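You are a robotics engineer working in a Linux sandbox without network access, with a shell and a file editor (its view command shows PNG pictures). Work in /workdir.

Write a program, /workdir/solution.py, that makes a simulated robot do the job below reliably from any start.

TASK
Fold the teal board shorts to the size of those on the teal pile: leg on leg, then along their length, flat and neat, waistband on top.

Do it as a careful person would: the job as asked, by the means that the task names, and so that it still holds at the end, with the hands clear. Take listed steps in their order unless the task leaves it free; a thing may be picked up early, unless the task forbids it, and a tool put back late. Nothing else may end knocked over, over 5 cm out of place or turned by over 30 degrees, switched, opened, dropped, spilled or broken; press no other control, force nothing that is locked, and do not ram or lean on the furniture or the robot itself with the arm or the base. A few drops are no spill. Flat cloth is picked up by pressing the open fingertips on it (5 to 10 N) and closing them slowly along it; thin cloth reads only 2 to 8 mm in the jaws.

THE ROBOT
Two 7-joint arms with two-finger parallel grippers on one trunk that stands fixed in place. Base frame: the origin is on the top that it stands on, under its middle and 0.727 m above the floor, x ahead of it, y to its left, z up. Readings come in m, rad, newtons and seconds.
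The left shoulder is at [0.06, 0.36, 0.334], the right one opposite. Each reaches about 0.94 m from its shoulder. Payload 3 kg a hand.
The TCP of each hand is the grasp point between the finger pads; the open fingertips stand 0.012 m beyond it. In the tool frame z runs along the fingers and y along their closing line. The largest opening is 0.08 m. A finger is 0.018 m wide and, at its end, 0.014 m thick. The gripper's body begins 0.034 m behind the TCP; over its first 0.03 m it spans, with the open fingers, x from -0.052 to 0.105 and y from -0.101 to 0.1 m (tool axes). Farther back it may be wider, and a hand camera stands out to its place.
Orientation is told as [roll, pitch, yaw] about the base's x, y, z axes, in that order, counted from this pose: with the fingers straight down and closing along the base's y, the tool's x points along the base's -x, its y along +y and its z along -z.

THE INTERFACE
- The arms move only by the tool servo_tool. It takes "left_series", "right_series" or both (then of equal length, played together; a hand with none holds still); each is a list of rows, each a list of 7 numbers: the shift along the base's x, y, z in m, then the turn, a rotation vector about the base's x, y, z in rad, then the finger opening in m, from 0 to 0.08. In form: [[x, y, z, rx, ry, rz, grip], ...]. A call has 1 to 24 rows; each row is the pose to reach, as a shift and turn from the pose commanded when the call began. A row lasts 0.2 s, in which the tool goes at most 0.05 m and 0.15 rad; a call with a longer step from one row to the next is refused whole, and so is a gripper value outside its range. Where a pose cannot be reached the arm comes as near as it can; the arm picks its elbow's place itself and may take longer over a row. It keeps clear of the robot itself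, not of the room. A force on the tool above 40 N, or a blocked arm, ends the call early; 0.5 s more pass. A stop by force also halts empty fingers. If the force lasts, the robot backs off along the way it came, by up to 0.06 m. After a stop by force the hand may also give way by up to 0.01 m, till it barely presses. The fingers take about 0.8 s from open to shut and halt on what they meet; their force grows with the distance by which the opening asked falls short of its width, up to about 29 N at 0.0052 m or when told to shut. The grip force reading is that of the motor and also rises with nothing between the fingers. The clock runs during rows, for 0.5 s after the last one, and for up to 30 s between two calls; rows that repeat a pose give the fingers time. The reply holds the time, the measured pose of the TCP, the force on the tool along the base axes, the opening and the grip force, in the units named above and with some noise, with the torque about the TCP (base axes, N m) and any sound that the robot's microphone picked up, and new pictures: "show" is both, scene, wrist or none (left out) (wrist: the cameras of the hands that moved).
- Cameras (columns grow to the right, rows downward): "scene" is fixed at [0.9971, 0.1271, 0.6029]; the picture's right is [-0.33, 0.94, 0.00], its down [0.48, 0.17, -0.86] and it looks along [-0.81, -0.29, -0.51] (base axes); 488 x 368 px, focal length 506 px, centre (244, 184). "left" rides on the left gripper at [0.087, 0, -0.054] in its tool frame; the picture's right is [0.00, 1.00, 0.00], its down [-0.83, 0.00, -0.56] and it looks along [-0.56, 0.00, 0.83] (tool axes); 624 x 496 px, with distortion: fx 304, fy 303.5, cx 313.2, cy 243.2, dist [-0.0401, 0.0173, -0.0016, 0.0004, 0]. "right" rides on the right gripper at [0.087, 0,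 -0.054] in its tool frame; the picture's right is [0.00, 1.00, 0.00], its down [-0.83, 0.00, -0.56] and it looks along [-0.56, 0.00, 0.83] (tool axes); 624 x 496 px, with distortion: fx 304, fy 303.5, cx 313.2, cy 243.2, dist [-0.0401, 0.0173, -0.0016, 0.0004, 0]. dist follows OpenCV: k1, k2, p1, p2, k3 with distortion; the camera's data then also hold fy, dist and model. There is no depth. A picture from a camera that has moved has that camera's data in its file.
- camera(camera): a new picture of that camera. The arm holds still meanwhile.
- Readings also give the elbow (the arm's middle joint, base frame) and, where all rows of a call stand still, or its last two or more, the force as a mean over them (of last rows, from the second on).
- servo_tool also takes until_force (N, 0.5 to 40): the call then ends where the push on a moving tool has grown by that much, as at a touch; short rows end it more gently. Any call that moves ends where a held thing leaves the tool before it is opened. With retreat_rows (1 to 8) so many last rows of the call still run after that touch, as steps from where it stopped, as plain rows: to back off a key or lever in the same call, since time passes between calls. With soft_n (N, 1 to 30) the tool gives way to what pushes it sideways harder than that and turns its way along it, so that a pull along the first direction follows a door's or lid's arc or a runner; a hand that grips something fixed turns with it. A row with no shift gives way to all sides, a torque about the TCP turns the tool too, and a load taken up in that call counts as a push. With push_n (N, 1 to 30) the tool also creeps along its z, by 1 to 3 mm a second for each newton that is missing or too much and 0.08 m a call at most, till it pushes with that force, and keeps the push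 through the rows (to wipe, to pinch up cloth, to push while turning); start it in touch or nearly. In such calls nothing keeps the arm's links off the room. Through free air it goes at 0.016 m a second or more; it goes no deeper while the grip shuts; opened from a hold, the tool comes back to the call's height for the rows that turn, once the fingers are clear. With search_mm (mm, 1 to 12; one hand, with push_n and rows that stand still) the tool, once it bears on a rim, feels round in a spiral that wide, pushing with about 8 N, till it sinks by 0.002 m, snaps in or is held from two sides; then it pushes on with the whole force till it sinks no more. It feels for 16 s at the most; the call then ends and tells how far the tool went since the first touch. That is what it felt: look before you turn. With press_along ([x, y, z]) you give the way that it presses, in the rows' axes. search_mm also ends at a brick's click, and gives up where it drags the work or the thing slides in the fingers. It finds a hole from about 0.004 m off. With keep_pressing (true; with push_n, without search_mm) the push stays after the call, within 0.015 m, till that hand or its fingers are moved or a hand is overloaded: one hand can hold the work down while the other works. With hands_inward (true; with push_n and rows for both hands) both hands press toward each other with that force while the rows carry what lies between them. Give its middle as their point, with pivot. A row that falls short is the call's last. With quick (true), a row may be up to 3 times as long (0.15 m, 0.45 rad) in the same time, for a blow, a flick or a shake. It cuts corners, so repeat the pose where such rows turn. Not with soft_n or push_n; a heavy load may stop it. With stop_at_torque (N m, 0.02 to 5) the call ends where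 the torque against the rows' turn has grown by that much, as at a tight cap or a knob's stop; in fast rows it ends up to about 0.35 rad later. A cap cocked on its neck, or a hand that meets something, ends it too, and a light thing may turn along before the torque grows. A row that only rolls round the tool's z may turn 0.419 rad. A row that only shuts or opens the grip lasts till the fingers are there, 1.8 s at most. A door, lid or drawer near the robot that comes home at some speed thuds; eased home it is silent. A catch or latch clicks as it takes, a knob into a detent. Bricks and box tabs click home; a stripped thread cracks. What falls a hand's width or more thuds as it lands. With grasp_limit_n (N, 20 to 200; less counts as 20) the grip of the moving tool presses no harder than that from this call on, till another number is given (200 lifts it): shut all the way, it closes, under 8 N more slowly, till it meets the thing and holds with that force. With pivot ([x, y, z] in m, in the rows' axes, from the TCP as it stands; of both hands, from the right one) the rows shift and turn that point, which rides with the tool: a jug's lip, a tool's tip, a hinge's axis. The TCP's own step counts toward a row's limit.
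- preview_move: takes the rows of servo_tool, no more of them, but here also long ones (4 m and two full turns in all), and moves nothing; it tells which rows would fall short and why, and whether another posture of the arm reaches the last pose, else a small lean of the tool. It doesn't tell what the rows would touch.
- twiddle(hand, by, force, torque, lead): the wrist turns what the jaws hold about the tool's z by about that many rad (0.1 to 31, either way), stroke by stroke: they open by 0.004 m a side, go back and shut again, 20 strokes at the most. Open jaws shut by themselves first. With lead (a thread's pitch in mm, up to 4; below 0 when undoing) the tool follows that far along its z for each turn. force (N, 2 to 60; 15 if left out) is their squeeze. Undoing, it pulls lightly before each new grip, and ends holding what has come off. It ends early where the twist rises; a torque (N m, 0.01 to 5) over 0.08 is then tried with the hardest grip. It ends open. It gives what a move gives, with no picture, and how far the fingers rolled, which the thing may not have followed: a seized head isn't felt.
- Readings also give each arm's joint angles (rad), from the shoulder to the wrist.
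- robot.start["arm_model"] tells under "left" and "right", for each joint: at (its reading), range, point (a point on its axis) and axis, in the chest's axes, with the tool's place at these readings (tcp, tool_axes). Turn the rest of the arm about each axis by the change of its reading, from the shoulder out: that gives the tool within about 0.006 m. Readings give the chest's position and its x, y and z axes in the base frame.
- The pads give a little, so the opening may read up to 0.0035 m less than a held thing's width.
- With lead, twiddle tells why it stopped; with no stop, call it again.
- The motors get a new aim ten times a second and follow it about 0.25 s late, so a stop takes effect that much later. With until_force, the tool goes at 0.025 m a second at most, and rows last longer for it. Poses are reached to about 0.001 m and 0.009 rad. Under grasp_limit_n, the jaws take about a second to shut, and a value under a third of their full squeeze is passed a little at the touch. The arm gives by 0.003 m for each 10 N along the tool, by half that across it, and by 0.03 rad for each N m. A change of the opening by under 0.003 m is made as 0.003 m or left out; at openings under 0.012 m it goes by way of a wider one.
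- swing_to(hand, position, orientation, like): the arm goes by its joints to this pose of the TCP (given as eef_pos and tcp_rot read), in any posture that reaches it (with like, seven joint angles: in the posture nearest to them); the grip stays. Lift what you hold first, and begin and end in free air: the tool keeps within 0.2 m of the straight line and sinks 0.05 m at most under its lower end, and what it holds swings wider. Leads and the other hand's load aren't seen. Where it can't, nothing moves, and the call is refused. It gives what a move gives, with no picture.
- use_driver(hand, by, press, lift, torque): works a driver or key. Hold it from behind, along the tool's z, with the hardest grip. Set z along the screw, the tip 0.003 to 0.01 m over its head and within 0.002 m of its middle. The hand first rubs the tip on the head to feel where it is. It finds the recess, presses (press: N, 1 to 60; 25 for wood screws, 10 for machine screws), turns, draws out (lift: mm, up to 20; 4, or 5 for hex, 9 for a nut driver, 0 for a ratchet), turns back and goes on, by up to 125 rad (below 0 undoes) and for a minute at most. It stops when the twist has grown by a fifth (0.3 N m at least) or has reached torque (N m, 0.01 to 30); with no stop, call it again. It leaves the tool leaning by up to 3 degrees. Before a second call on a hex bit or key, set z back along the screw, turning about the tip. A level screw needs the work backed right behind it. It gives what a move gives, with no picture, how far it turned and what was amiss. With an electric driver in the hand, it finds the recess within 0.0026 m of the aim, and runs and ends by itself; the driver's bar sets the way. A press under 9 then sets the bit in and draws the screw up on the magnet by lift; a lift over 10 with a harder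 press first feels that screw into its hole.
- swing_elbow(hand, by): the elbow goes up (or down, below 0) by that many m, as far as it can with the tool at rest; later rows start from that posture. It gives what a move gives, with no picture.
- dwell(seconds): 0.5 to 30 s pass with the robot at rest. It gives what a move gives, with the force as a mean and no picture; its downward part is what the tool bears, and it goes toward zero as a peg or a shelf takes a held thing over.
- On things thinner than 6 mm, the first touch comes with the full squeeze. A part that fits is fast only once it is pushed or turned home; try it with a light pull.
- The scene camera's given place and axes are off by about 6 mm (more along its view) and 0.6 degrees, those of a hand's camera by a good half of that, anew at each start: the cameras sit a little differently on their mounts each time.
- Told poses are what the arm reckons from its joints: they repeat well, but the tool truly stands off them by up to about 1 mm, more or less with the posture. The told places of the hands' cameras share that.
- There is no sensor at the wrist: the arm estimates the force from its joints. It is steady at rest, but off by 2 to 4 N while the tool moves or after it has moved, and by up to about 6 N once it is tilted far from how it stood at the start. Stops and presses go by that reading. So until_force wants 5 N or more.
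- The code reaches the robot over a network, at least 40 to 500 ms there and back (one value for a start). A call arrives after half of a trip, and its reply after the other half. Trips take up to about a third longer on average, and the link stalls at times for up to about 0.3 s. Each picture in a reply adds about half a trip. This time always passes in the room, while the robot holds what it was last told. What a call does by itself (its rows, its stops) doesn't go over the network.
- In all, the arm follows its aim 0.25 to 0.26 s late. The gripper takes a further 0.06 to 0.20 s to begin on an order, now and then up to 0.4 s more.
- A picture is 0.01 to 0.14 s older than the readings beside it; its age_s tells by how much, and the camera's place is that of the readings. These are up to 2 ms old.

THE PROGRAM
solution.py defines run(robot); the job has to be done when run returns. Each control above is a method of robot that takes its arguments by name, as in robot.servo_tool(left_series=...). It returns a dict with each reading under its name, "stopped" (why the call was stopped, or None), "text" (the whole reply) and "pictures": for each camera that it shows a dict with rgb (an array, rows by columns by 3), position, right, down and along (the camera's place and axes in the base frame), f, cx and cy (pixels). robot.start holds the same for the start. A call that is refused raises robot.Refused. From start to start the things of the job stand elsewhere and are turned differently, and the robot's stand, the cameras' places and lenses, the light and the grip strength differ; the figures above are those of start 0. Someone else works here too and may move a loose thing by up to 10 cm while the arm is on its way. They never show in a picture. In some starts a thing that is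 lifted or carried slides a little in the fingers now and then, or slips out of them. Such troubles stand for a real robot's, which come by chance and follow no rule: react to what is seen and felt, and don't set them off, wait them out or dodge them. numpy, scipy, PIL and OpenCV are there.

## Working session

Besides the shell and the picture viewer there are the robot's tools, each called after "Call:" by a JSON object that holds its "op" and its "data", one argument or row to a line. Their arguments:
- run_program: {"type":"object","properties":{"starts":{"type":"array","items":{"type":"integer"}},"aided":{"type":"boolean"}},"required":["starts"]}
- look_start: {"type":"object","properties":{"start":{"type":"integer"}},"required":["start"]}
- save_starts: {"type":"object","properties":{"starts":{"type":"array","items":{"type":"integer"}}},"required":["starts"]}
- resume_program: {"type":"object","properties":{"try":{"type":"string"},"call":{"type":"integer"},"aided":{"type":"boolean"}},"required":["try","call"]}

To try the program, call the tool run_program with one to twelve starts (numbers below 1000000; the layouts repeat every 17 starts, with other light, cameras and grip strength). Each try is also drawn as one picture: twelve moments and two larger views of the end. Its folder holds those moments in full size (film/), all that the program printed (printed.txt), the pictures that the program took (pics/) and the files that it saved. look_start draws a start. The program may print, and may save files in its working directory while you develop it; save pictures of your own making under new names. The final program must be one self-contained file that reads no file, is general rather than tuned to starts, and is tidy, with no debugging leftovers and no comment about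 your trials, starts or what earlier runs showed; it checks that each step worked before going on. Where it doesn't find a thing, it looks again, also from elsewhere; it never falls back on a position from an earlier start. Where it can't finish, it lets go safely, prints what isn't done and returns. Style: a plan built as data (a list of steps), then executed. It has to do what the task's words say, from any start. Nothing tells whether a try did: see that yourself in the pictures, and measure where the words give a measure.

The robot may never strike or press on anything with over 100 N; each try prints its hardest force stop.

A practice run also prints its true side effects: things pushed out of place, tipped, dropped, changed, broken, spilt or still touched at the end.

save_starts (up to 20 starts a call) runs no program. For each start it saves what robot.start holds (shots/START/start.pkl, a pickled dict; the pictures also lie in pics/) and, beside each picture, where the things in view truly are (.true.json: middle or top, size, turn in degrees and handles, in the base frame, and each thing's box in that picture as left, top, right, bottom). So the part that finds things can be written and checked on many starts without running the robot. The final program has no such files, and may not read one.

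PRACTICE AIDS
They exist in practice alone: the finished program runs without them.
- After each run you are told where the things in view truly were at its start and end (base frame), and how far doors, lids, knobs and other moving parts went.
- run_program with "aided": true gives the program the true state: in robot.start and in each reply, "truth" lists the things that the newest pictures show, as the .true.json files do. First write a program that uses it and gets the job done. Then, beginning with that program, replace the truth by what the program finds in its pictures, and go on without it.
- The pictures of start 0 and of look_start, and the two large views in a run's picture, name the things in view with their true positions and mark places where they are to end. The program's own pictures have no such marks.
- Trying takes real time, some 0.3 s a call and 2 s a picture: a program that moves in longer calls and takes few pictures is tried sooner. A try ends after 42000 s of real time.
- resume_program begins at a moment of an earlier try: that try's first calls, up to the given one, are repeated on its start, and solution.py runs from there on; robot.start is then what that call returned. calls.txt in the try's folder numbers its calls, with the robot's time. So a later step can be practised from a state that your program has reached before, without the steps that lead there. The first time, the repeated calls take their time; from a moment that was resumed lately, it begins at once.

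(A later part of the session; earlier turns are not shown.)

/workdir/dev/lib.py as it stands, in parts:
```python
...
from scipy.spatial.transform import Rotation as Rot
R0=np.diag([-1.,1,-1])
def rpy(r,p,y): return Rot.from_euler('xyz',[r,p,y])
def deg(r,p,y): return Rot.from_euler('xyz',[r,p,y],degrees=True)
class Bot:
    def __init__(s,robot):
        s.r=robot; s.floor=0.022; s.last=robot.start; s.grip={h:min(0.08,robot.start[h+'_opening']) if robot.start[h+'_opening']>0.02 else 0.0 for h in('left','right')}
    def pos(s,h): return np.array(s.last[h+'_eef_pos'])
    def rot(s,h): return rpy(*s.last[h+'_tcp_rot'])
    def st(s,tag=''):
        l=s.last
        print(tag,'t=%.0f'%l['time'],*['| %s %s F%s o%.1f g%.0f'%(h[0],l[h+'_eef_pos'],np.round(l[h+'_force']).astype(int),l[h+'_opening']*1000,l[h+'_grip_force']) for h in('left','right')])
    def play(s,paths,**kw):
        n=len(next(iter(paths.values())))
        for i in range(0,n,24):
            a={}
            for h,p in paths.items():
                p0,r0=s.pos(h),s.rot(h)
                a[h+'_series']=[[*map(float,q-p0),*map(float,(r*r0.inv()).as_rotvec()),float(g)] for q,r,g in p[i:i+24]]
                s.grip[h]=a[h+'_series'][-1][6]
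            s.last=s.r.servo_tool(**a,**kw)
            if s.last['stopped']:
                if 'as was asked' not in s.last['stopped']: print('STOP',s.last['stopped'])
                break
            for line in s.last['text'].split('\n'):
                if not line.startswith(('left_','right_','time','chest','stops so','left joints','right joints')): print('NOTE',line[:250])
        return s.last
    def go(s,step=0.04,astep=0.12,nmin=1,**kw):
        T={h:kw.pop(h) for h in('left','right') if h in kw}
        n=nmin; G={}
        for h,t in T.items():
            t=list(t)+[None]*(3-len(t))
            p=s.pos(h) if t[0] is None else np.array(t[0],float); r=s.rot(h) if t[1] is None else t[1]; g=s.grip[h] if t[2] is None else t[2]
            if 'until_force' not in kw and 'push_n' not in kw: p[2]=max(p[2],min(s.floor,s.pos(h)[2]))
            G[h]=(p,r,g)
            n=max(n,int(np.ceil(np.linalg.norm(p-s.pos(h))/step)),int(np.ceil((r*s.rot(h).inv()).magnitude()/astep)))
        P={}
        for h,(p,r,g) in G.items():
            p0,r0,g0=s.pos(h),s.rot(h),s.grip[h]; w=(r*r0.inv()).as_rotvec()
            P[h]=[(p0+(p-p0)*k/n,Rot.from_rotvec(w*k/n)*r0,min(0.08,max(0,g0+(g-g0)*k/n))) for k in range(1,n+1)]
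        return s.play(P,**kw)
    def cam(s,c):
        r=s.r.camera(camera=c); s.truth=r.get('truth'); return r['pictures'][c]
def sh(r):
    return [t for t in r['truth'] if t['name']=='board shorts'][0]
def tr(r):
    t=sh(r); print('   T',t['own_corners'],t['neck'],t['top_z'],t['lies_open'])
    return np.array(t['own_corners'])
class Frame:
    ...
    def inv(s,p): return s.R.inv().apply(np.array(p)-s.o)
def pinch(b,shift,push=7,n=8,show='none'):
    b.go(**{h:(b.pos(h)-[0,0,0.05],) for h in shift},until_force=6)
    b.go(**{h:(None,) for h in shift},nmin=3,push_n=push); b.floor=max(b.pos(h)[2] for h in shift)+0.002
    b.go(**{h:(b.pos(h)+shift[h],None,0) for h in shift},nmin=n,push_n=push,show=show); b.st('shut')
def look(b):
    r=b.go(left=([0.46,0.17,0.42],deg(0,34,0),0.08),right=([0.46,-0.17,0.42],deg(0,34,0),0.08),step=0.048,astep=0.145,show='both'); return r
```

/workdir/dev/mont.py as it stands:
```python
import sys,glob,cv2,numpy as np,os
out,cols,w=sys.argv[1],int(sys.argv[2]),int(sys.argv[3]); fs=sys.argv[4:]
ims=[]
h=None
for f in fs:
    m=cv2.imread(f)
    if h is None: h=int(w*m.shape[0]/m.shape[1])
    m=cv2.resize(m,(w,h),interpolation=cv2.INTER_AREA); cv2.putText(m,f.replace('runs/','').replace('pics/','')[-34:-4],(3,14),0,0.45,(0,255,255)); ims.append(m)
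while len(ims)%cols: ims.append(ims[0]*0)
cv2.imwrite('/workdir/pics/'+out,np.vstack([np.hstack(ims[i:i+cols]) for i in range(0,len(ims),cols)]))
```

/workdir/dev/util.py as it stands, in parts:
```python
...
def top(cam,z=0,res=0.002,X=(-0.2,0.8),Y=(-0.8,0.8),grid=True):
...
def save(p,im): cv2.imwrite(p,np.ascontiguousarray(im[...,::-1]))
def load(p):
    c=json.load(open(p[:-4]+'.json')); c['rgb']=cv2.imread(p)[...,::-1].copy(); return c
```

View /workdir/pics/m.png

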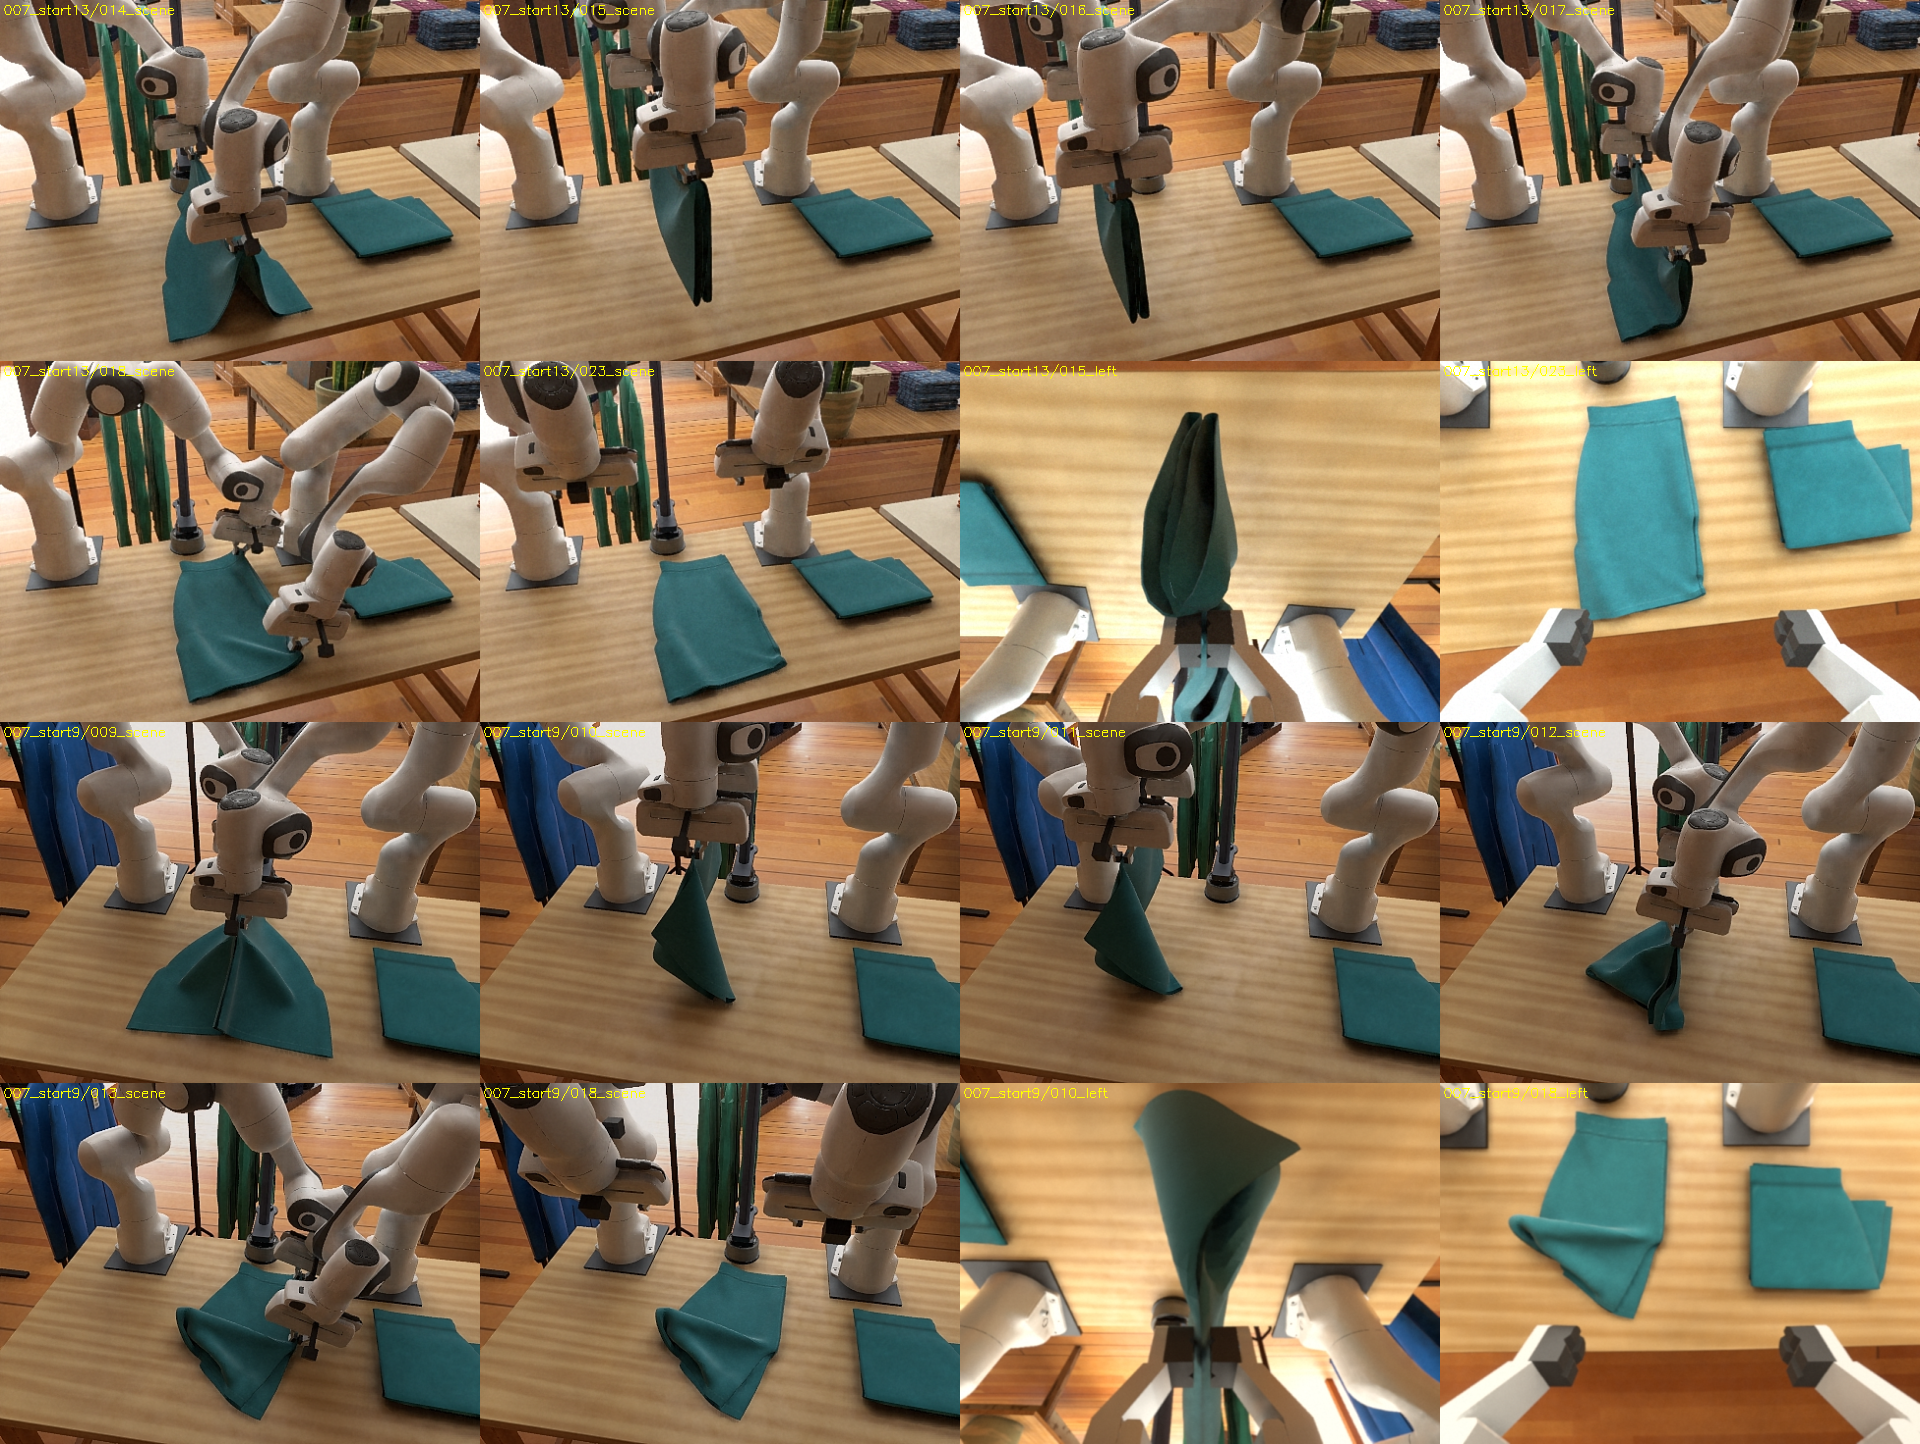

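```bash
cd /workdir; ls runs/007_start13/pics/*.png | xargs -n1 basename | tr '\n' ' '; cat runs/007_start13/calls.txt | tr '\n' ';'; cat > dev/tv.py <<'E'
import sys; sys.path.insert(0,'/workdir/dev')
from util import *
out=sys.argv[1]
ims=[top(load(p),0.0,0.00125,(0,0.7),(-0.42,0.42),False) for p in sys.argv[2:]]
for m,p in zip(ims,sys.argv[2:]): cv2.putText(m,p.replace('runs/','').replace('pics/','')[:-4],(3,14),0,0.5,(255,255,0))
c=min(3,len(ims))
while len(ims)%c: ims.append(ims[0]*0)
save('/workdir/pics/'+out,np.vstack([np.hstack(ims[i:i+c]) for i in range(0,len(ims),c)]))
E
P=runs/007_start13/pics; python3 dev/tv.py t.png $P/023_left.png; L=($(ls $P/*left.png)); python3 dev/mont.py m.png 3 600 ${L[1]} ${L[2]} ${L[3]} $P/017_left.png $P/018_left.png pics/t.png
```

```text
000_left.png 000_right.png 000_scene.png 005_left.png 006_left.png 013_left.png 013_right.png 014_left.png 014_right.png 014_scene.png 015_left.png 015_right.png 015_scene.png 016_left.png 016_right.png 016_scene.png 017_left.png 017_right.png 017_scene.png 018_left.png 018_right.png 018_scene.png 023_left.png 023_right.png 023_scene.png 1 3.9 s servo_tool;2 7.1 s servo_tool;3 8.9 s servo_tool;4 10.1 s servo_tool;5 13.5 s servo_tool;6 14.7 s servo_tool;7 16.1 s servo_tool;8 17.8 s servo_tool;9 19.2 s servo_tool;10 23.0 s servo_tool;11 25.3 s servo_tool;12 28.0 s servo_tool;13 30.2 s servo_tool;14 33.0 s servo_tool;15 36.6 s servo_tool;16 39.2 s servo_tool;17 40.6 s servo_tool;18 44.6 s servo_tool;19 47.6 s servo_tool;
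```

View /workdir/pics/m.png

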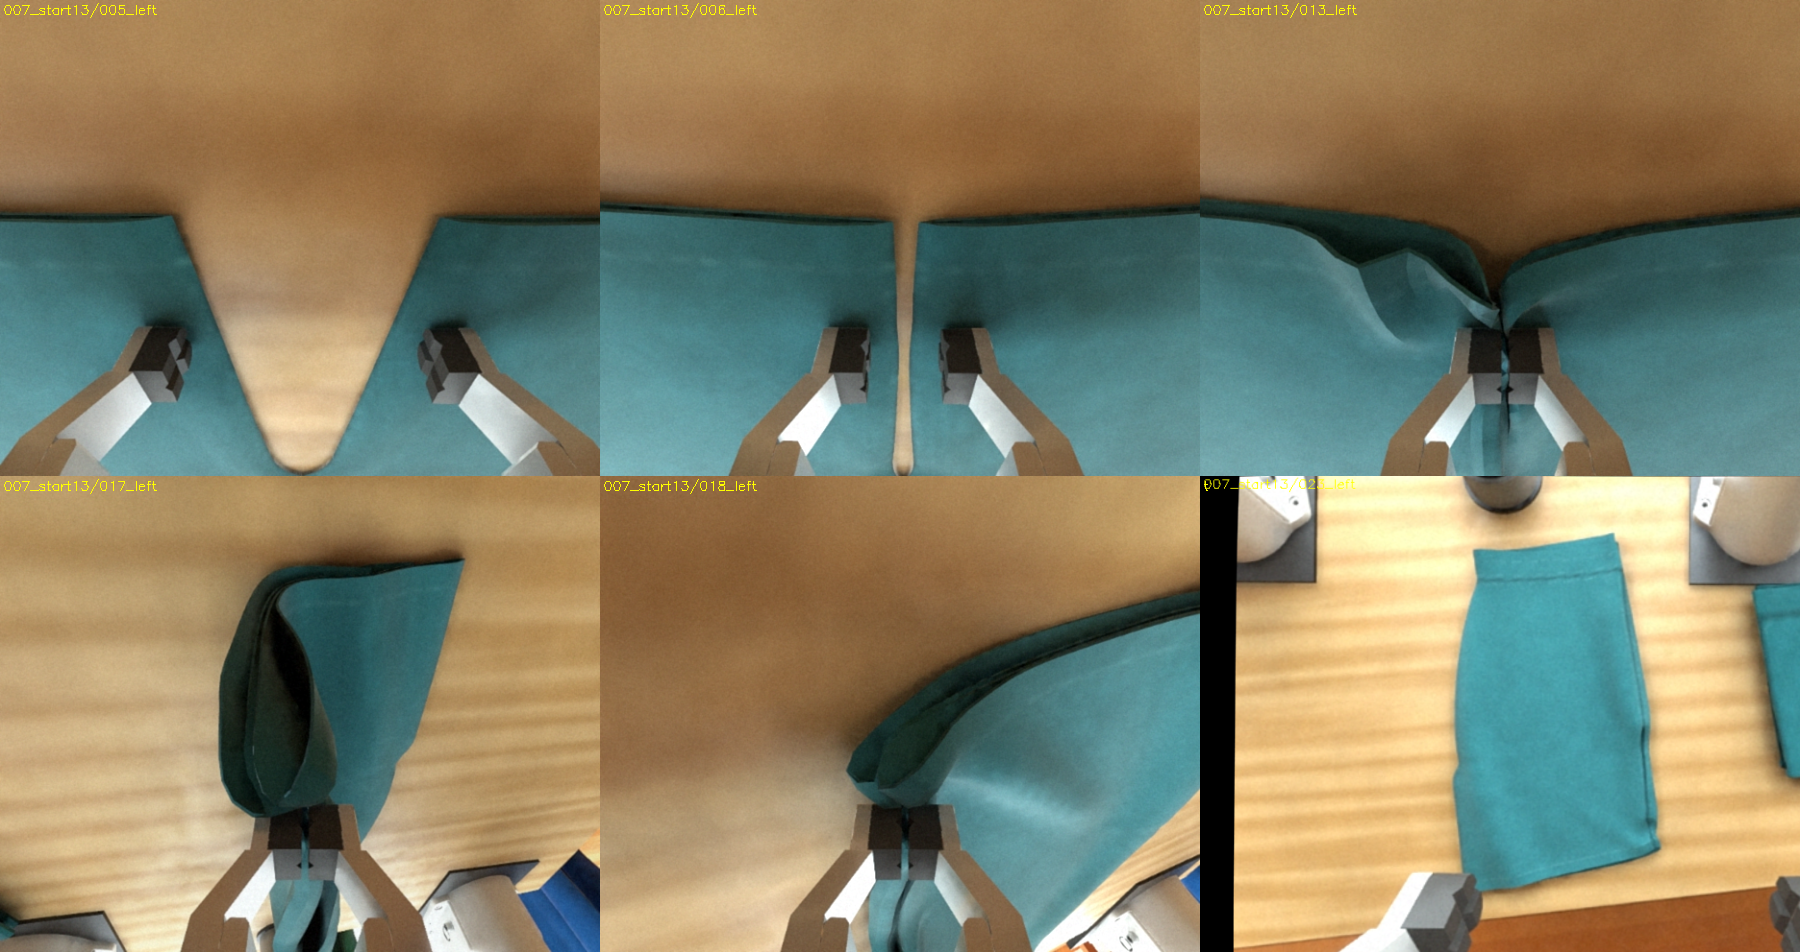

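```bash
cd /workdir && cat >> dev/lib.py <<'E'
from scipy.interpolate import PchipInterpolator
def project(cam,P):
    d=P-np.asarray(cam['position'])
    z=d@np.asarray(cam['along']); zz=np.maximum(z,1e-3)
    x=d@np.asarray(cam['right'])/zz; y=d@np.asarray(cam['down'])/zz
    ok=(z>0.02)&(x*x+y*y<2.2)
    if 'dist' in cam:
        k1,k2,p1,p2,k3=cam['dist']; r=x*x+y*y; g=1+k1*r+k2*r*r+k3*r**3
        x,y=x*g+2*p1*x*y+p2*(r+2*x*x), y*g+p1*(r+2*y*y)+2*p2*x*y
    u=cam['cx']+cam['f']*x; v=cam['cy']+cam.get('fy',cam['f'])*y
    return np.where(ok,u,-99),np.where(ok,v,-99)
def teal_at(cam,P):
    u,v=project(cam,P); f=cv2.remap(cam['rgb'],u[None].astype('f4'),v[None].astype('f4'),1)[0].astype(float)
    return (f[:,1]+f[:,2])/2>f[:,0]*1.2+3
def sweep(b,W,step=0.03,ramp=5,**kw):
    K={h:np.array([[*b.pos(h),0,0,0]]+[[*p,*(r*b.rot(h).inv()).as_rotvec()] for p,r in w]) for h,w in W.items()}
    s=np.r_[0,np.cumsum(np.max([np.linalg.norm(np.diff(k[:,:3],axis=0),axis=1) for k in K.values()],0))]
    n=min(24,int(np.ceil(s[-1]/step))+ramp); i=np.arange(n)+0.5
    v=np.minimum(1,np.minimum(i,n-i)/ramp); q=np.cumsum(v)/v.sum()*s[-1]
    P={}
    for h,k in K.items():
        X=PchipInterpolator(s,k)(q); X[:,2]=np.maximum(X[:,2],b.floor)
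        P[h]=[(x[:3],Rot.from_rotvec(x[3:])*b.rot(h),b.grip[h]) for x in X]
    r=b.play(P,**kw); b.st('sweep'); tr(r); return r
E
cat > dev/e6.py <<'E'
def run(robot):
    b=Bot(robot); c=tr(robot.start); F=Frame(c); t=time.time()
    uw,uh=0.035,0.435
    b.go(left=(F.p(0.45,0.1,0.15),F.r(0,-100),0.08),right=(F.p(0.2,-0.15,0.15),F.r(0,100),0.05),astep=0.145)
    b.go(left=(F.p(uh,0,0.025),F.r(0,-180)),right=(F.p(uw+0.05,0,0.08),F.r(0,180)),astep=0.145)
    b.go(left=(b.pos('left')-[0,0,0.05],),until_force=6)
    b.go(left=(None,),nmin=2,push_n=7)
    b.go(left=(None,None,0.022),nmin=6,push_n=7)
    b.go(left=(F.p(uh,0,0.025),))
    b.go(left=(None,None,0.065),right=(F.p(uw,0,0.025),),nmin=3)
    pinch(b,{'left':0,'right':0},show='wrist')
    z0=b.floor-0.002; x0=b.pos('right')[0]; D=uh-uw
    def way(L):
        W={'left':[],'right':[]}
        for yw,zw,yh,zh,l in L:
            dx=np.sqrt(D*D-(yh-yw)**2-(zh-zw)**2); a=np.degrees(np.arctan2(yh-yw,dx)); p=-np.degrees(np.arcsin((zh-zw)/D))*0.5
            R=deg(0,0,a)*deg(l,p,0)*deg(0,0,180)
            W['right'].append(([x0,yw,z0+zw],R)); W['left'].append(([x0+dx,yh,z0+zh],R))
        return W
    yw,yh=b.pos('right')[1],b.pos('left')[1]
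    sweep(b,way([(yw,0.15,yh,0.18,0),(-0.06,0.23,-0.06,0.3,0),(-0.14,0.23,-0.2,0.3,0)]),show='both')
    sweep(b,way([(-0.09,0.215,-0.13,0.285,0),(0.0,0.16,0.0,0.21,0),(0.12,0.02,0.19,0.02,-20)]),show='both')
    b.go(left=(b.pos('left')+[0,0.015,0],None,0.04),right=(b.pos('right')+[0,0.005,0],None,0.04),nmin=3)
    b.go(left=(b.pos('left')+[0,0,0.1],),right=(b.pos('right')+[0.03,-0.02,0.1],))
    b.go(left=([0.5,0.2,0.3],deg(0,0,-80)),right=([0.3,-0.1,0.3],deg(0,0,80)),astep=0.145)
    r=look(b); c=tr(r); cam=r['pictures']['right']
    G=Frame(c); G.th=np.degrees(np.arcsin(0.07/D))+3; G.R=deg(0,0,G.th); G.o=np.array(sh(r)['neck'])*[1,1,0]
    vs=np.arange(-0.35,0.06,0.001); m=teal_at(cam,np.array([G.p(0.272,v,z0-0.008) for v in vs])); a,e=vs[m].max(),vs[m].min(); print(a,e)
    vl,vr=a-0.025,e+0.03
    b.go(left=(G.p(0.272,vl,0.15),G.r(0,-90),0.065),right=(G.p(0.272,vr,0.15),G.r(0,90),0.065),astep=0.145)
    b.go(left=(G.p(0.272,vl,z0+0.025),),right=(G.p(0.272,vr,z0+0.025),))
    pinch(b,{'left':0,'right':0},show='wrist')
    def way2(L): return {'left':[(G.p(u,vl,z0+z),G.r(0,-90,p)) for u,z,p in L],'right':[(G.p(u,vr,z0+z),G.r(0,90,p)) for u,z,p in L]}
    sweep(b,way2([(0.23,0.12,0),(0.11,0.225,0)]),show='both')
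    sweep(b,way2([(0.16,0.21,0),(0.27,0.15,0),(0.42,0.025,20)]),show='both')
    b.go(left=(b.pos('left')+[0.02,0,0],None,0.045),right=(b.pos('right')+[0.02,0,0],None,0.045),nmin=3)
    b.go(left=(b.pos('left')+[0.02,0,0.1],),right=(b.pos('right')+[0.02,0,0.1],),show='wrist')
    tr(look(b)); print(time.time()-t)
E
cat dev/lib.py dev/e6.py > solution.py
```

```text
(no output)
```

Call:
{"op": "run_program", "data": {
  "starts": [9,13,12,3],
  "aided": true
}}

```text
start 9: the program crashed; ended at 54 s after 22 calls; force stops 0; side effects: none; picture: runs/008_start9/film.png
truly, at the start (base frame, m): board shorts middle [0.339, -0.016, -0.005], its own corners (two of the hem, then the upper outer ends) [[0.582, -0.329, -0.001], [0.572, 0.305, -0.001], [0.094, 0.179, 0.0], [0.101, -0.214, 0.003]], the middle of its top edge [0.097, -0.019, -0.006], 100% lying open; folded board shorts middle [0.352, 0.468, 0.017], turned 89.0 degrees; folded board shorts middle [0.36, 0.479, 0.0], turned 87.0 degrees
truly, at the end (base frame, m): board shorts middle [0.414, -0.074, 0.012], its own corners (two of the hem, then the upper outer ends) [[0.656, -0.109, -0.006], [0.652, -0.035, -0.002], [0.199, 0.019, -0.004], [0.198, -0.102, -0.006]], the middle of its top edge [0.179, -0.075, 0.03], 27% lying open
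   T [[0.582, -0.329, -0.001], [0.572, 0.305, -0.001], [0.094, 0.179, 0.0], [0.101, -0.214, 0.003]] [0.097, -0.019, -0.006] 0.011 1.0
shut t=23 | l [0.5323, -0.013, 0.0075] F[-3 -1  6] o3.7 g37 | r [0.133, -0.0171, 0.0086] F[ 2 -1  8] o5.0 g36
sweep t=28 | l [0.5217, -0.1989, 0.3054] F[-2  1 -1] o3.7 g37 | r [0.1327, -0.1399, 0.2371] F[ 0 -1  0] o5.0 g37
   T [[0.624, -0.24, 0.054], [0.629, -0.196, 0.053], [0.146, -0.112, 0.048], [0.139, -0.17, 0.051]] [0.1, -0.137, 0.237] 0.312 0.13
NOTE right hand out of reach, approached as far as the arm can: row 7 (row 7: the arm would meet the robot's body; short by 0.005 m and 0.0 rad)
sweep t=30 | l [0.5272, -0.0762, 0.2704] F[-2  1  0] o3.7 g37 | r [0.1323, -0.0558, 0.2073] F[ 2 -1  0] o5.0 g37
   T [[0.632, -0.077, 0.017], [0.629, -0.032, 0.02], [0.142, -0.017, 0.02], [0.141, -0.074, 0.02]] [0.099, -0.055, 0.207] 0.277 0.13
   T [[0.656, -0.109, -0.006], [0.652, -0.035, -0.002], [0.199, 0.019, -0.004], [0.198, -0.102, -0.006]] [0.179, -0.075, 0.03] 0.054 0.27
-0.006999999999999673 -0.13099999999999978
NOTE left hand out of reach, approached as far as the arm can: row 6 (row 6: the arm would meet the other arm; short by 0.009 m and 0.035 rad)
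NOTE left hand out of reach, approached as far as the arm can: row 1 (row 1: the arm would meet the other arm; short by 0.026 m and 0.0 rad)
shut t=53 | l [0.4538, 0.0725, 0.237] F[-1 -1  1] o0.0 g28 | r [0.4621, -0.1394, 0.2083] F[-1  0  1] o0.0 g28
Traceback (most recent call last):
  File "solution.py", line 119, in run
    sweep(b,way2([(0.23,0.12,0),(0.11,0.225,0)]),show='both')
    ~~~~~^^^^^^^^^^^^^^^^^^^^^^^^^^^^^^^^^^^^^^^^^^^^^^^^^^^^
  File "solution.py", line 85, in sweep
    r=b.play(P,**kw); b.st('sweep'); tr(r); return r
  File "solution.py", line 22, in play
    s.last=s.r.servo_tool(**a,**kw)
           ~~~~~~~~~~~~~~^^^^^^^^^^
Refused: row 4 steps farther than a row can; nothing moved

start 13: the program crashed; ended at 61 s after 22 calls; force stops 0; side effects: none; picture: runs/008_start13/film.png
truly, at the start (base frame, m): board shorts middle [0.345, 0.043, -0.002], its own corners (two of the hem, then the upper outer ends) [[0.622, -0.242, 0.002], [0.542, 0.387, 0.002], [0.081, 0.209, 0.002], [0.131, -0.181, 0.006]], the middle of its top edge [0.106, 0.012, -0.003], 100% lying open; folded board shorts middle [0.286, 0.52, 0.02], turned 100.0 degrees; folded board shorts middle [0.291, 0.533, 0.003], turned 97.0 degrees
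truly, at the end (base frame, m): board shorts middle [0.385, -0.053, 0.014], its own corners (two of the hem, then the upper outer ends) [[0.642, -0.112, 0.001], [0.639, -0.039, -0.001], [0.16, -0.023, -0.003], [0.181, -0.116, 0.001]], the middle of its top edge [0.141, -0.067, 0.037], 25% lying open
   T [[0.622, -0.242, 0.002], [0.542, 0.387, 0.002], [0.081, 0.209, 0.002], [0.131, -0.181, 0.006]] [0.106, 0.012, -0.003] 0.014 1.0
shut t=26 | l [0.5378, 0.0671, 0.0104] F[0 2 7] o3.6 g42 | r [0.1412, 0.0186, 0.011] F[3 0 7] o6.0 g6
sweep t=32 | l [0.5298, -0.1997, 0.3074] F[-1  1 -1] o3.6 g42 | r [0.1406, -0.1404, 0.238] F[ 1  0 -1] o5.6 g5
   T [[0.637, -0.234, 0.057], [0.641, -0.191, 0.057], [0.158, -0.112, 0.048], [0.15, -0.173, 0.049]] [0.11, -0.135, 0.229] 0.314 0.13
NOTE right hand out of reach, approached as far as the arm can: row 8 (row 8: the arm would meet the robot's body; short by 0.021 m and 0.017 rad)
sweep t=35 | l [0.5367, -0.0509, 0.2583] F[-1  0  0] o3.6 g42 | r [0.1418, -0.0528, 0.2076] F[ 1 -1  0] o5.6 g5
   T [[0.638, -0.08, 0.005], [0.633, -0.037, 0.002], [0.146, -0.031, 0.016], [0.148, -0.093, 0.02]] [0.111, -0.05, 0.199] 0.264 0.14
   T [[0.642, -0.112, 0.001], [0.639, -0.039, -0.001], [0.16, -0.023, -0.003], [0.181, -0.116, 0.001]] [0.141, -0.067, 0.037] 0.061 0.25
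0.009000000000000341 -0.11899999999999977
NOTE left hand out of reach, approached as far as the arm can: row 6 (row 6: the arm would meet the other arm; short by 0.01 m and 0.035 rad)
STOP stopped in row 5 (left hand): the arm was blocked (hand on the other arm); the commanded pose is now the measured one
shut t=60 | l [0.4242, 0.0505, 0.1196] F[-1  2  0] o0.0 g33 | r [0.4366, -0.1259, 0.1197] F[1 1 0] o0.0 g28
Traceback (most recent call last):
  File "solution.py", line 119, in run
    sweep(b,way2([(0.23,0.12,0),(0.11,0.225,0)]),show='both')
    ~~~~~^^^^^^^^^^^^^^^^^^^^^^^^^^^^^^^^^^^^^^^^^^^^^^^^^^^^
  File "solution.py", line 85, in sweep
    r=b.play(P,**kw); b.st('sweep'); tr(r); return r
  File "solution.py", line 22, in play
    s.last=s.r.servo_tool(**a,**kw)
           ~~~~~~~~~~~~~~^^^^^^^^^^
Refused: row 3 steps farther than a row can; nothing moved

start 12: the program crashed; ended at 61 s after 22 calls; force stops 0; side effects: none; picture: runs/008_start12/film.png
truly, at the start (base frame, m): board shorts middle [0.346, -0.013, 0.001], its own corners (two of the hem, then the upper outer ends) [[0.599, -0.318, 0.005], [0.569, 0.316, 0.005], [0.095, 0.174, 0.006], [0.115, -0.219, 0.009]], the middle of its top edge [0.105, -0.024, 0.0], 100% lying open; folded board shorts middle [0.298, 0.483, 0.023], turned 99.0 degrees; folded board shorts middle [0.302, 0.493, 0.006], turned 96.0 degrees
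truly, at the end (base frame, m): board shorts middle [0.378, -0.055, 0.016], its own corners (two of the hem, then the upper outer ends) [[0.625, -0.117, 0.01], [0.63, -0.038, 0.001], [0.16, -0.004, 0.0], [0.162, -0.083, 0.0]], the middle of its top edge [0.138, -0.12, 0.016], 26% lying open
   T [[0.599, -0.318, 0.005], [0.569, 0.316, 0.005], [0.095, 0.174, 0.006], [0.115, -0.219, 0.009]] [0.105, -0.024, 0.0] 0.017 1.0
shut t=26 | l [0.5391, -0.0035, 0.0135] F[-1 -3  7] o3.9 g25 | r [0.1406, -0.0206, 0.0147] F[0 3 7] o6.8 g4
sweep t=31 | l [0.5299, -0.1993, 0.3116] F[-3  1 -1] o3.9 g25 | r [0.1401, -0.1404, 0.2422] F[-1  2 -1] o6.6 g3
   T [[0.634, -0.24, 0.062], [0.64, -0.194, 0.061], [0.157, -0.113, 0.052], [0.149, -0.166, 0.054]] [0.107, -0.137, 0.24] 0.32 0.12
NOTE right hand out of reach, approached as far as the arm can: row 8 (row 8: the arm would meet the robot's body; short by 0.015 m and 0.017 rad)
sweep t=34 | l [0.536, -0.0507, 0.2609] F[-2 -2  0] o3.9 g25 | r [0.1403, -0.0475, 0.2092] F[ 1 -1  1] o6.6 g4
   T [[0.634, -0.091, 0.008], [0.633, -0.04, 0.005], [0.145, -0.026, 0.017], [0.144, -0.075, 0.021]] [0.108, -0.047, 0.208] 0.268 0.13
   T [[0.625, -0.117, 0.01], [0.63, -0.038, 0.001], [0.16, -0.004, 0.0], [0.162, -0.083, 0.0]] [0.138, -0.12, 0.016] 0.048 0.26
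0.059000000000000385 -0.054999999999999716
NOTE left hand out of reach, approached as far as the arm can: row 7 (row 7: the arm would meet the other arm; short by 0.01 m and 0.035 rad)
NOTE left hand out of reach, approached as far as the arm can: row 3 (row 3: the arm would meet the other arm; short by 0.022 m and 0.0 rad)
NOTE right hand out of reach, approached as far as the arm can: row 3 (row 3: the arm would meet the other arm; short by 0.013 m and 0.0 rad)
shut t=60 | l [0.4076, 0.045, 0.1163] F[ 0 14  1] o0.0 g20 | r [0.4154, -0.1144, 0.1084] F[ -1 -14   1] o0.0 g21
Traceback (most recent call last):
  File "solution.py", line 119, in run
    sweep(b,way2([(0.23,0.12,0),(0.11,0.225,0)]),show='both')
    ~~~~~^^^^^^^^^^^^^^^^^^^^^^^^^^^^^^^^^^^^^^^^^^^^^^^^^^^^
  File "solution.py", line 85, in sweep
    r=b.play(P,**kw); b.st('sweep'); tr(r); return r
  File "solution.py", line 22, in play
    s.last=s.r.servo_tool(**a,**kw)
           ~~~~~~~~~~~~~~^^^^^^^^^^
Refused: row 3 steps farther than a row can; nothing moved

start 3: the program crashed; ended at 59 s after 22 calls; force stops 0; side effects: none; picture: runs/008_start3/film.png
truly, at the start (base frame, m): board shorts middle [0.339, -0.033, -0.005], its own corners (two of the hem, then the upper outer ends) [[0.55, -0.369, -0.002], [0.602, 0.263, -0.002], [0.115, 0.185, -0.001], [0.083, -0.207, 0.003]], the middle of its top edge [0.098, -0.013, -0.006], 100% lying open
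truly, at the end (base frame, m): board shorts middle [0.378, -0.052, 0.01], its own corners (two of the hem, then the upper outer ends) [[0.633, -0.104, -0.001], [0.628, -0.033, -0.005], [0.151, -0.018, -0.007], [0.171, -0.115, -0.005]], the middle of its top edge [0.141, -0.074, 0.033], 26% lying open; folded board shorts middle [0.393, 0.457, 0.0], turned 81.0 degrees
   T [[0.55, -0.369, -0.002], [0.602, 0.263, -0.002], [0.115, 0.185, -0.001], [0.083, -0.207, 0.003]] [0.098, -0.013, -0.006] 0.01 1.0
shut t=26 | l [0.5328, -0.0486, 0.0062] F[0 0 7] o6.6 g2 | r [0.1343, -0.0138, 0.0077] F[ 0 -1  7] o6.9 g3
sweep t=31 | l [0.5222, -0.1998, 0.3033] F[-1  2  0] o3.9 g22 | r [0.1344, -0.139, 0.236] F[ 1 -2  0] o4.8 g22
   T [[0.627, -0.239, 0.053], [0.631, -0.195, 0.053], [0.15, -0.107, 0.047], [0.142, -0.172, 0.048]] [0.103, -0.138, 0.228] 0.312 0.13
NOTE right hand out of reach, approached as far as the arm can: row 8 (row 8: the arm would meet the robot's body; short by 0.021 m and 0.017 rad)
sweep t=33 | l [0.5302, -0.0515, 0.2555] F[-1  0 -1] o3.9 g22 | r [0.1338, -0.0539, 0.2037] F[ 2 -1  0] o4.8 g22
   T [[0.631, -0.076, 0.002], [0.624, -0.028, -0.001], [0.138, -0.028, 0.013], [0.14, -0.091, 0.016]] [0.103, -0.056, 0.196] 0.262 0.14
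   T [[0.633, -0.104, -0.001], [0.628, -0.033, -0.005], [0.151, -0.018, -0.007], [0.171, -0.115, -0.005]] [0.141, -0.074, 0.033] 0.05 0.26
0.01800000000000035 -0.11499999999999977
NOTE left hand out of reach, approached as far as the arm can: row 7 (row 7: the arm would meet the other arm; short by 0.01 m and 0.035 rad)
NOTE left hand out of reach, approached as far as the arm can: row 4 (row 4: the arm would meet the other arm; short by 0.031 m and 0.0 rad)
NOTE right hand out of reach, approached as far as the arm can: row 4 (row 4: the arm would meet the other arm; short by 0.013 m and 0.0 rad)
shut t=59 | l [0.4116, 0.0405, 0.0788] F[ 2 18 -1] o0.0 g17 | r [0.4243, -0.1191, 0.073] F[ -3 -17   2] o0.0 g18
Traceback (most recent call last):
  File "solution.py", line 119, in run
    sweep(b,way2([(0.23,0.12,0),(0.11,0.225,0)]),show='both')
    ~~~~~^^^^^^^^^^^^^^^^^^^^^^^^^^^^^^^^^^^^^^^^^^^^^^^^^^^^
  File "solution.py", line 85, in sweep
    r=b.play(P,**kw); b.st('sweep'); tr(r); return r
  File "solution.py", line 22, in play
    s.last=s.r.servo_tool(**a,**kw)
           ~~~~~~~~~~~~~~^^^^^^^^^^
Refused: row 3 steps farther than a row can; nothing moved
```

```bash
cd /workdir; F=""; for R in runs/008_*; do S=($(ls $R/pics/*scene.png)); F="$F ${S[3]/scene/right} ${S[4]} ${S[-1]} ${S[-1]/scene/left}"; done; python3 dev/mont.py m.png 4 480 $F
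```

```text
(no output)
```

View /workdir/pics/m.png

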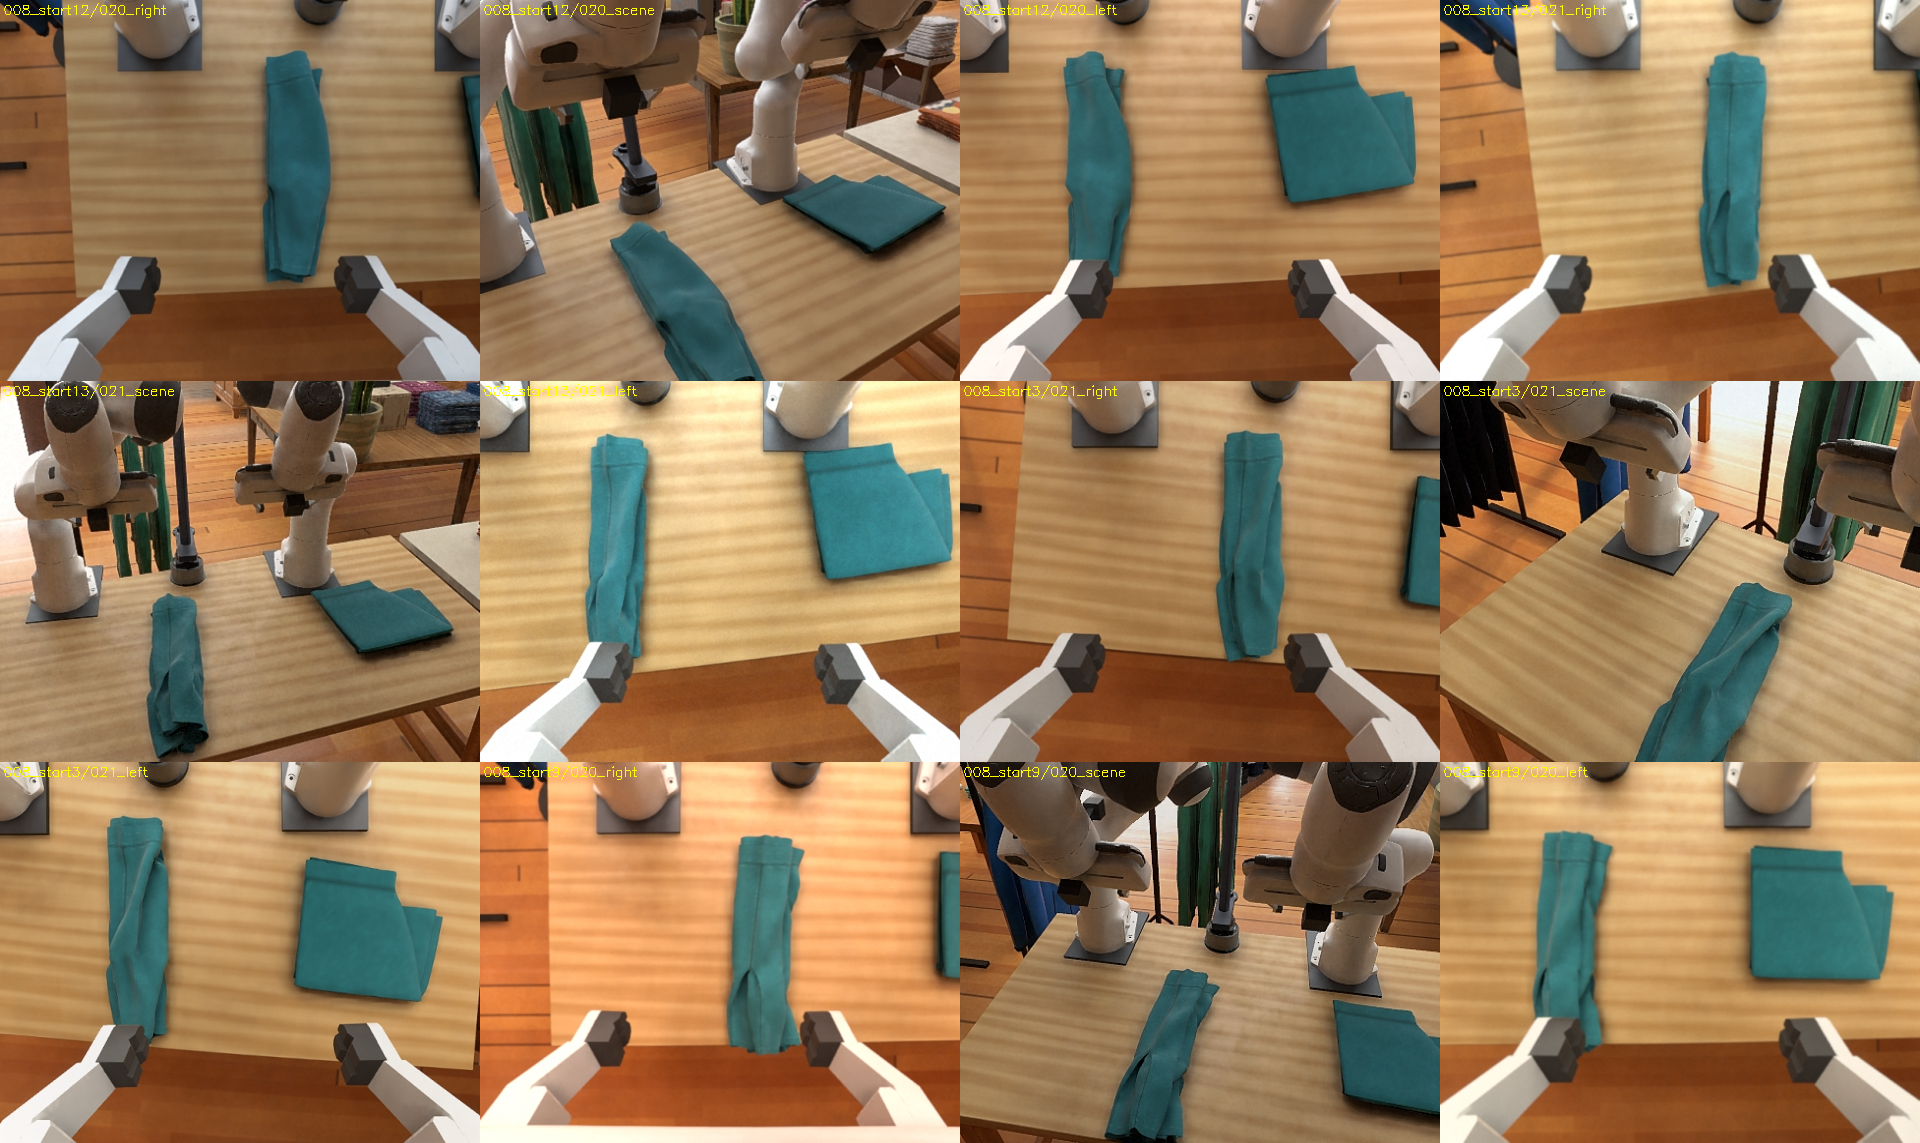

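```bash
cd /workdir && python3 - <<'E'
s=open('dev/lib.py').read()
s=s.replace("R0=np.diag","""import builtins
def print(*a):
    with open('log.txt','a') as f: builtins.print(*a,file=f)
R0=np.diag""")
s=s.replace("print('NOTE',line[:250])","print('NOTE',line[:250])\n            if 'out of reach' in s.last['text']: raise SystemExit")
s=s.replace("min(0.08,max(0,g0+(g-g0)*k/n))","gq(g0+(g-g0)*k/n)")
s=s.replace("class Bot:","def gq(g): return min(g,0.08) if g>=0.012 else 0.0\nclass Bot:")
open('dev/lib.py','w').write(s)
E
cat > dev/e7.py <<'E'
def run(robot):
    b=Bot(robot)
    b.go(left=([0.53,0.1,0.15],deg(0,0,-100)),right=([0.3,-0.15,0.15],deg(0,0,100)),astep=0.145)
    b.go(left=([0.52,0.0,0.1],deg(0,0,-180),0),right=([0.18,0,0.12],deg(0,0,180),0),astep=0.145)
    b.go(right=([0.125,0,0.1],))
    D=0.39
    for x0 in (0.10,0.115,0.13,0.15):
      for pitch in (0,8,15):
        for (ya,yb,l) in ((-0.14,0.12,-20),(-0.17,0.14,-10)):
          W={'left':[],'right':[]}
          for yw,yh,z,ll in [(0,0,0.01,0),(0,0,0.3,0),(ya,-0.26,0.3,0),(ya+0.03,-0.1,0.22,0),(-0.02,0,0.16,0),(yb,0.19,0.03,l)]:
            dx=np.sqrt(D*D-(yh-yw)**2); a=np.degrees(np.arctan2(yh-yw,dx))
            W['right'].append(([x0,yw,z],deg(0,0,a)*deg(ll,pitch,0)*deg(0,0,180))); W['left'].append(([x0+dx,yh,z],deg(0,0,a)*deg(ll,0,0)*deg(0,0,180)))
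          r=robot.preview_move(**{h+'_series':[[*(np.array(q)-b.pos(h)),*(R*b.rot(h).inv()).as_rotvec(),0] for q,R in W[h]] for h in W})
          import re
          print(x0,pitch,ya,yb,re.sub(r'; no clear[^)]*|hand would fall short|the arm would meet','',r['text'])[:200])
E
cat dev/lib.py dev/e7.py > solution.py
```

```text
(no output)
```

Call:
{"op": "run_program", "data": {
  "starts": [10],
  "aided": true
}}

```text
start 10: the program ran to its end; ended at 9 s after 27 calls; force stops 0; side effects: none; picture: runs/009_start10/film.png
truly, at the start (base frame, m): board shorts middle [0.31, 0.003, 0.002], its own corners (two of the hem, then the upper outer ends) [[0.543, -0.317, 0.006], [0.552, 0.317, 0.006], [0.071, 0.205, 0.006], [0.066, -0.188, 0.01]], the middle of its top edge [0.068, 0.006, 0.001], 100% lying open
truly, at the end (base frame, m): board shorts middle [0.31, 0.003, 0.002], its own corners (two of the hem, then the upper outer ends) [[0.543, -0.317, 0.006], [0.552, 0.317, 0.006], [0.071, 0.205, 0.006], [0.066, -0.188, 0.01]], the middle of its top edge [0.068, 0.006, 0.001], 100% lying open
```

```bash
cd /workdir; cat runs/009*/log.txt
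```

```text
0.1 0 -0.14 0.12 every row is in reach
0.1 0 -0.17 0.14 right : row 4, 5 (row 4: joint 2, 4 at its end (1 is at the shoulder); short by 0.043 m and 0.175 rad; another posture of the arm reaches the last pose)
0.1 8 -0.14 0.12 every row is in reach
0.1 8 -0.17 0.14 right : row 5 (row 5:  the robot's body; short by 0.041 m and 0.017 rad; another posture of the arm reaches the last pose)
0.1 15 -0.14 0.12 every row is in reach
0.1 15 -0.17 0.14 right : row 6 (row 6:  the robot's body; short by 0.206 m and 0.209 rad; another posture of the arm reaches the last pose)
0.115 0 -0.14 0.12 every row is in reach
0.115 0 -0.17 0.14 right : row 4 (row 4: joint 2, 4 at its end (1 is at the shoulder); short by 0.032 m and 0.122 rad; another posture of the arm reaches the last pose)
0.115 8 -0.14 0.12 every row is in reach
0.115 8 -0.17 0.14 right : row 5 (row 5:  the robot's body; short by 0.033 m and 0.017 rad; another posture of the arm reaches the last pose)
0.115 15 -0.14 0.12 every row is in reach
0.115 15 -0.17 0.14 right : row 6 (row 6:  the robot's body; short by 0.05 m and 0.052 rad; another posture of the arm reaches the last pose)
0.13 0 -0.14 0.12 every row is in reach
0.13 0 -0.17 0.14 right : row 4, 5 (row 4: joint 2, 4 at its end (1 is at the shoulder); short by 0.011 m and 0.035 rad; another posture of the arm reaches the last pose)
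0.13 8 -0.14 0.12 every row is in reach
0.13 8 -0.17 0.14 right : row 5 (row 5:  the robot's body; short by 0.011 m and 0.0 rad; another posture of the arm reaches the last pose)
0.13 15 -0.14 0.12 every row is in reach
0.13 15 -0.17 0.14 every row is in reach
0.15 0 -0.14 0.12 every row is in reach
0.15 0 -0.17 0.14 right : row 5 (row 5:  the robot's body; short by 0.033 m and 0.017 rad; another posture of the arm reaches the last pose)
0.15 8 -0.14 0.12 every row is in reach
0.15 8 -0.17 0.14 every row is in reach
0.15 15 -0.14 0.12 every row is in reach
0.15 15 -0.17 0.14 every row is in reach
```

```bash
cd /workdir && python3 - <<'E'
s=open('dev/e6.py').read()
s=s.replace("[(yw,0.15,yh,0.18,0),(-0.06,0.23,-0.06,0.3,0),(-0.14,0.23,-0.2,0.3,0)]","[(yw,0.18,yh,0.18,0),(-0.05,0.295,-0.08,0.295,0),(-0.11,0.295,-0.25,0.295,0)]")
s=s.replace("[(-0.09,0.215,-0.13,0.285,0),(0.0,0.16,0.0,0.21,0),(0.12,0.02,0.19,0.02,-20)]","[(-0.10,0.275,-0.19,0.275,0),(-0.07,0.205,-0.06,0.205,0),(0.0,0.15,0.03,0.15,0),(0.12,0.02,0.17,0.02,-20)]")
s=s.replace("np.arcsin(0.07/D))+3","np.arcsin(0.05/D))+3")
open('dev/e6.py','w').write(s)
E
cat dev/lib.py dev/e6.py > solution.py
```

```text
(no output)
```

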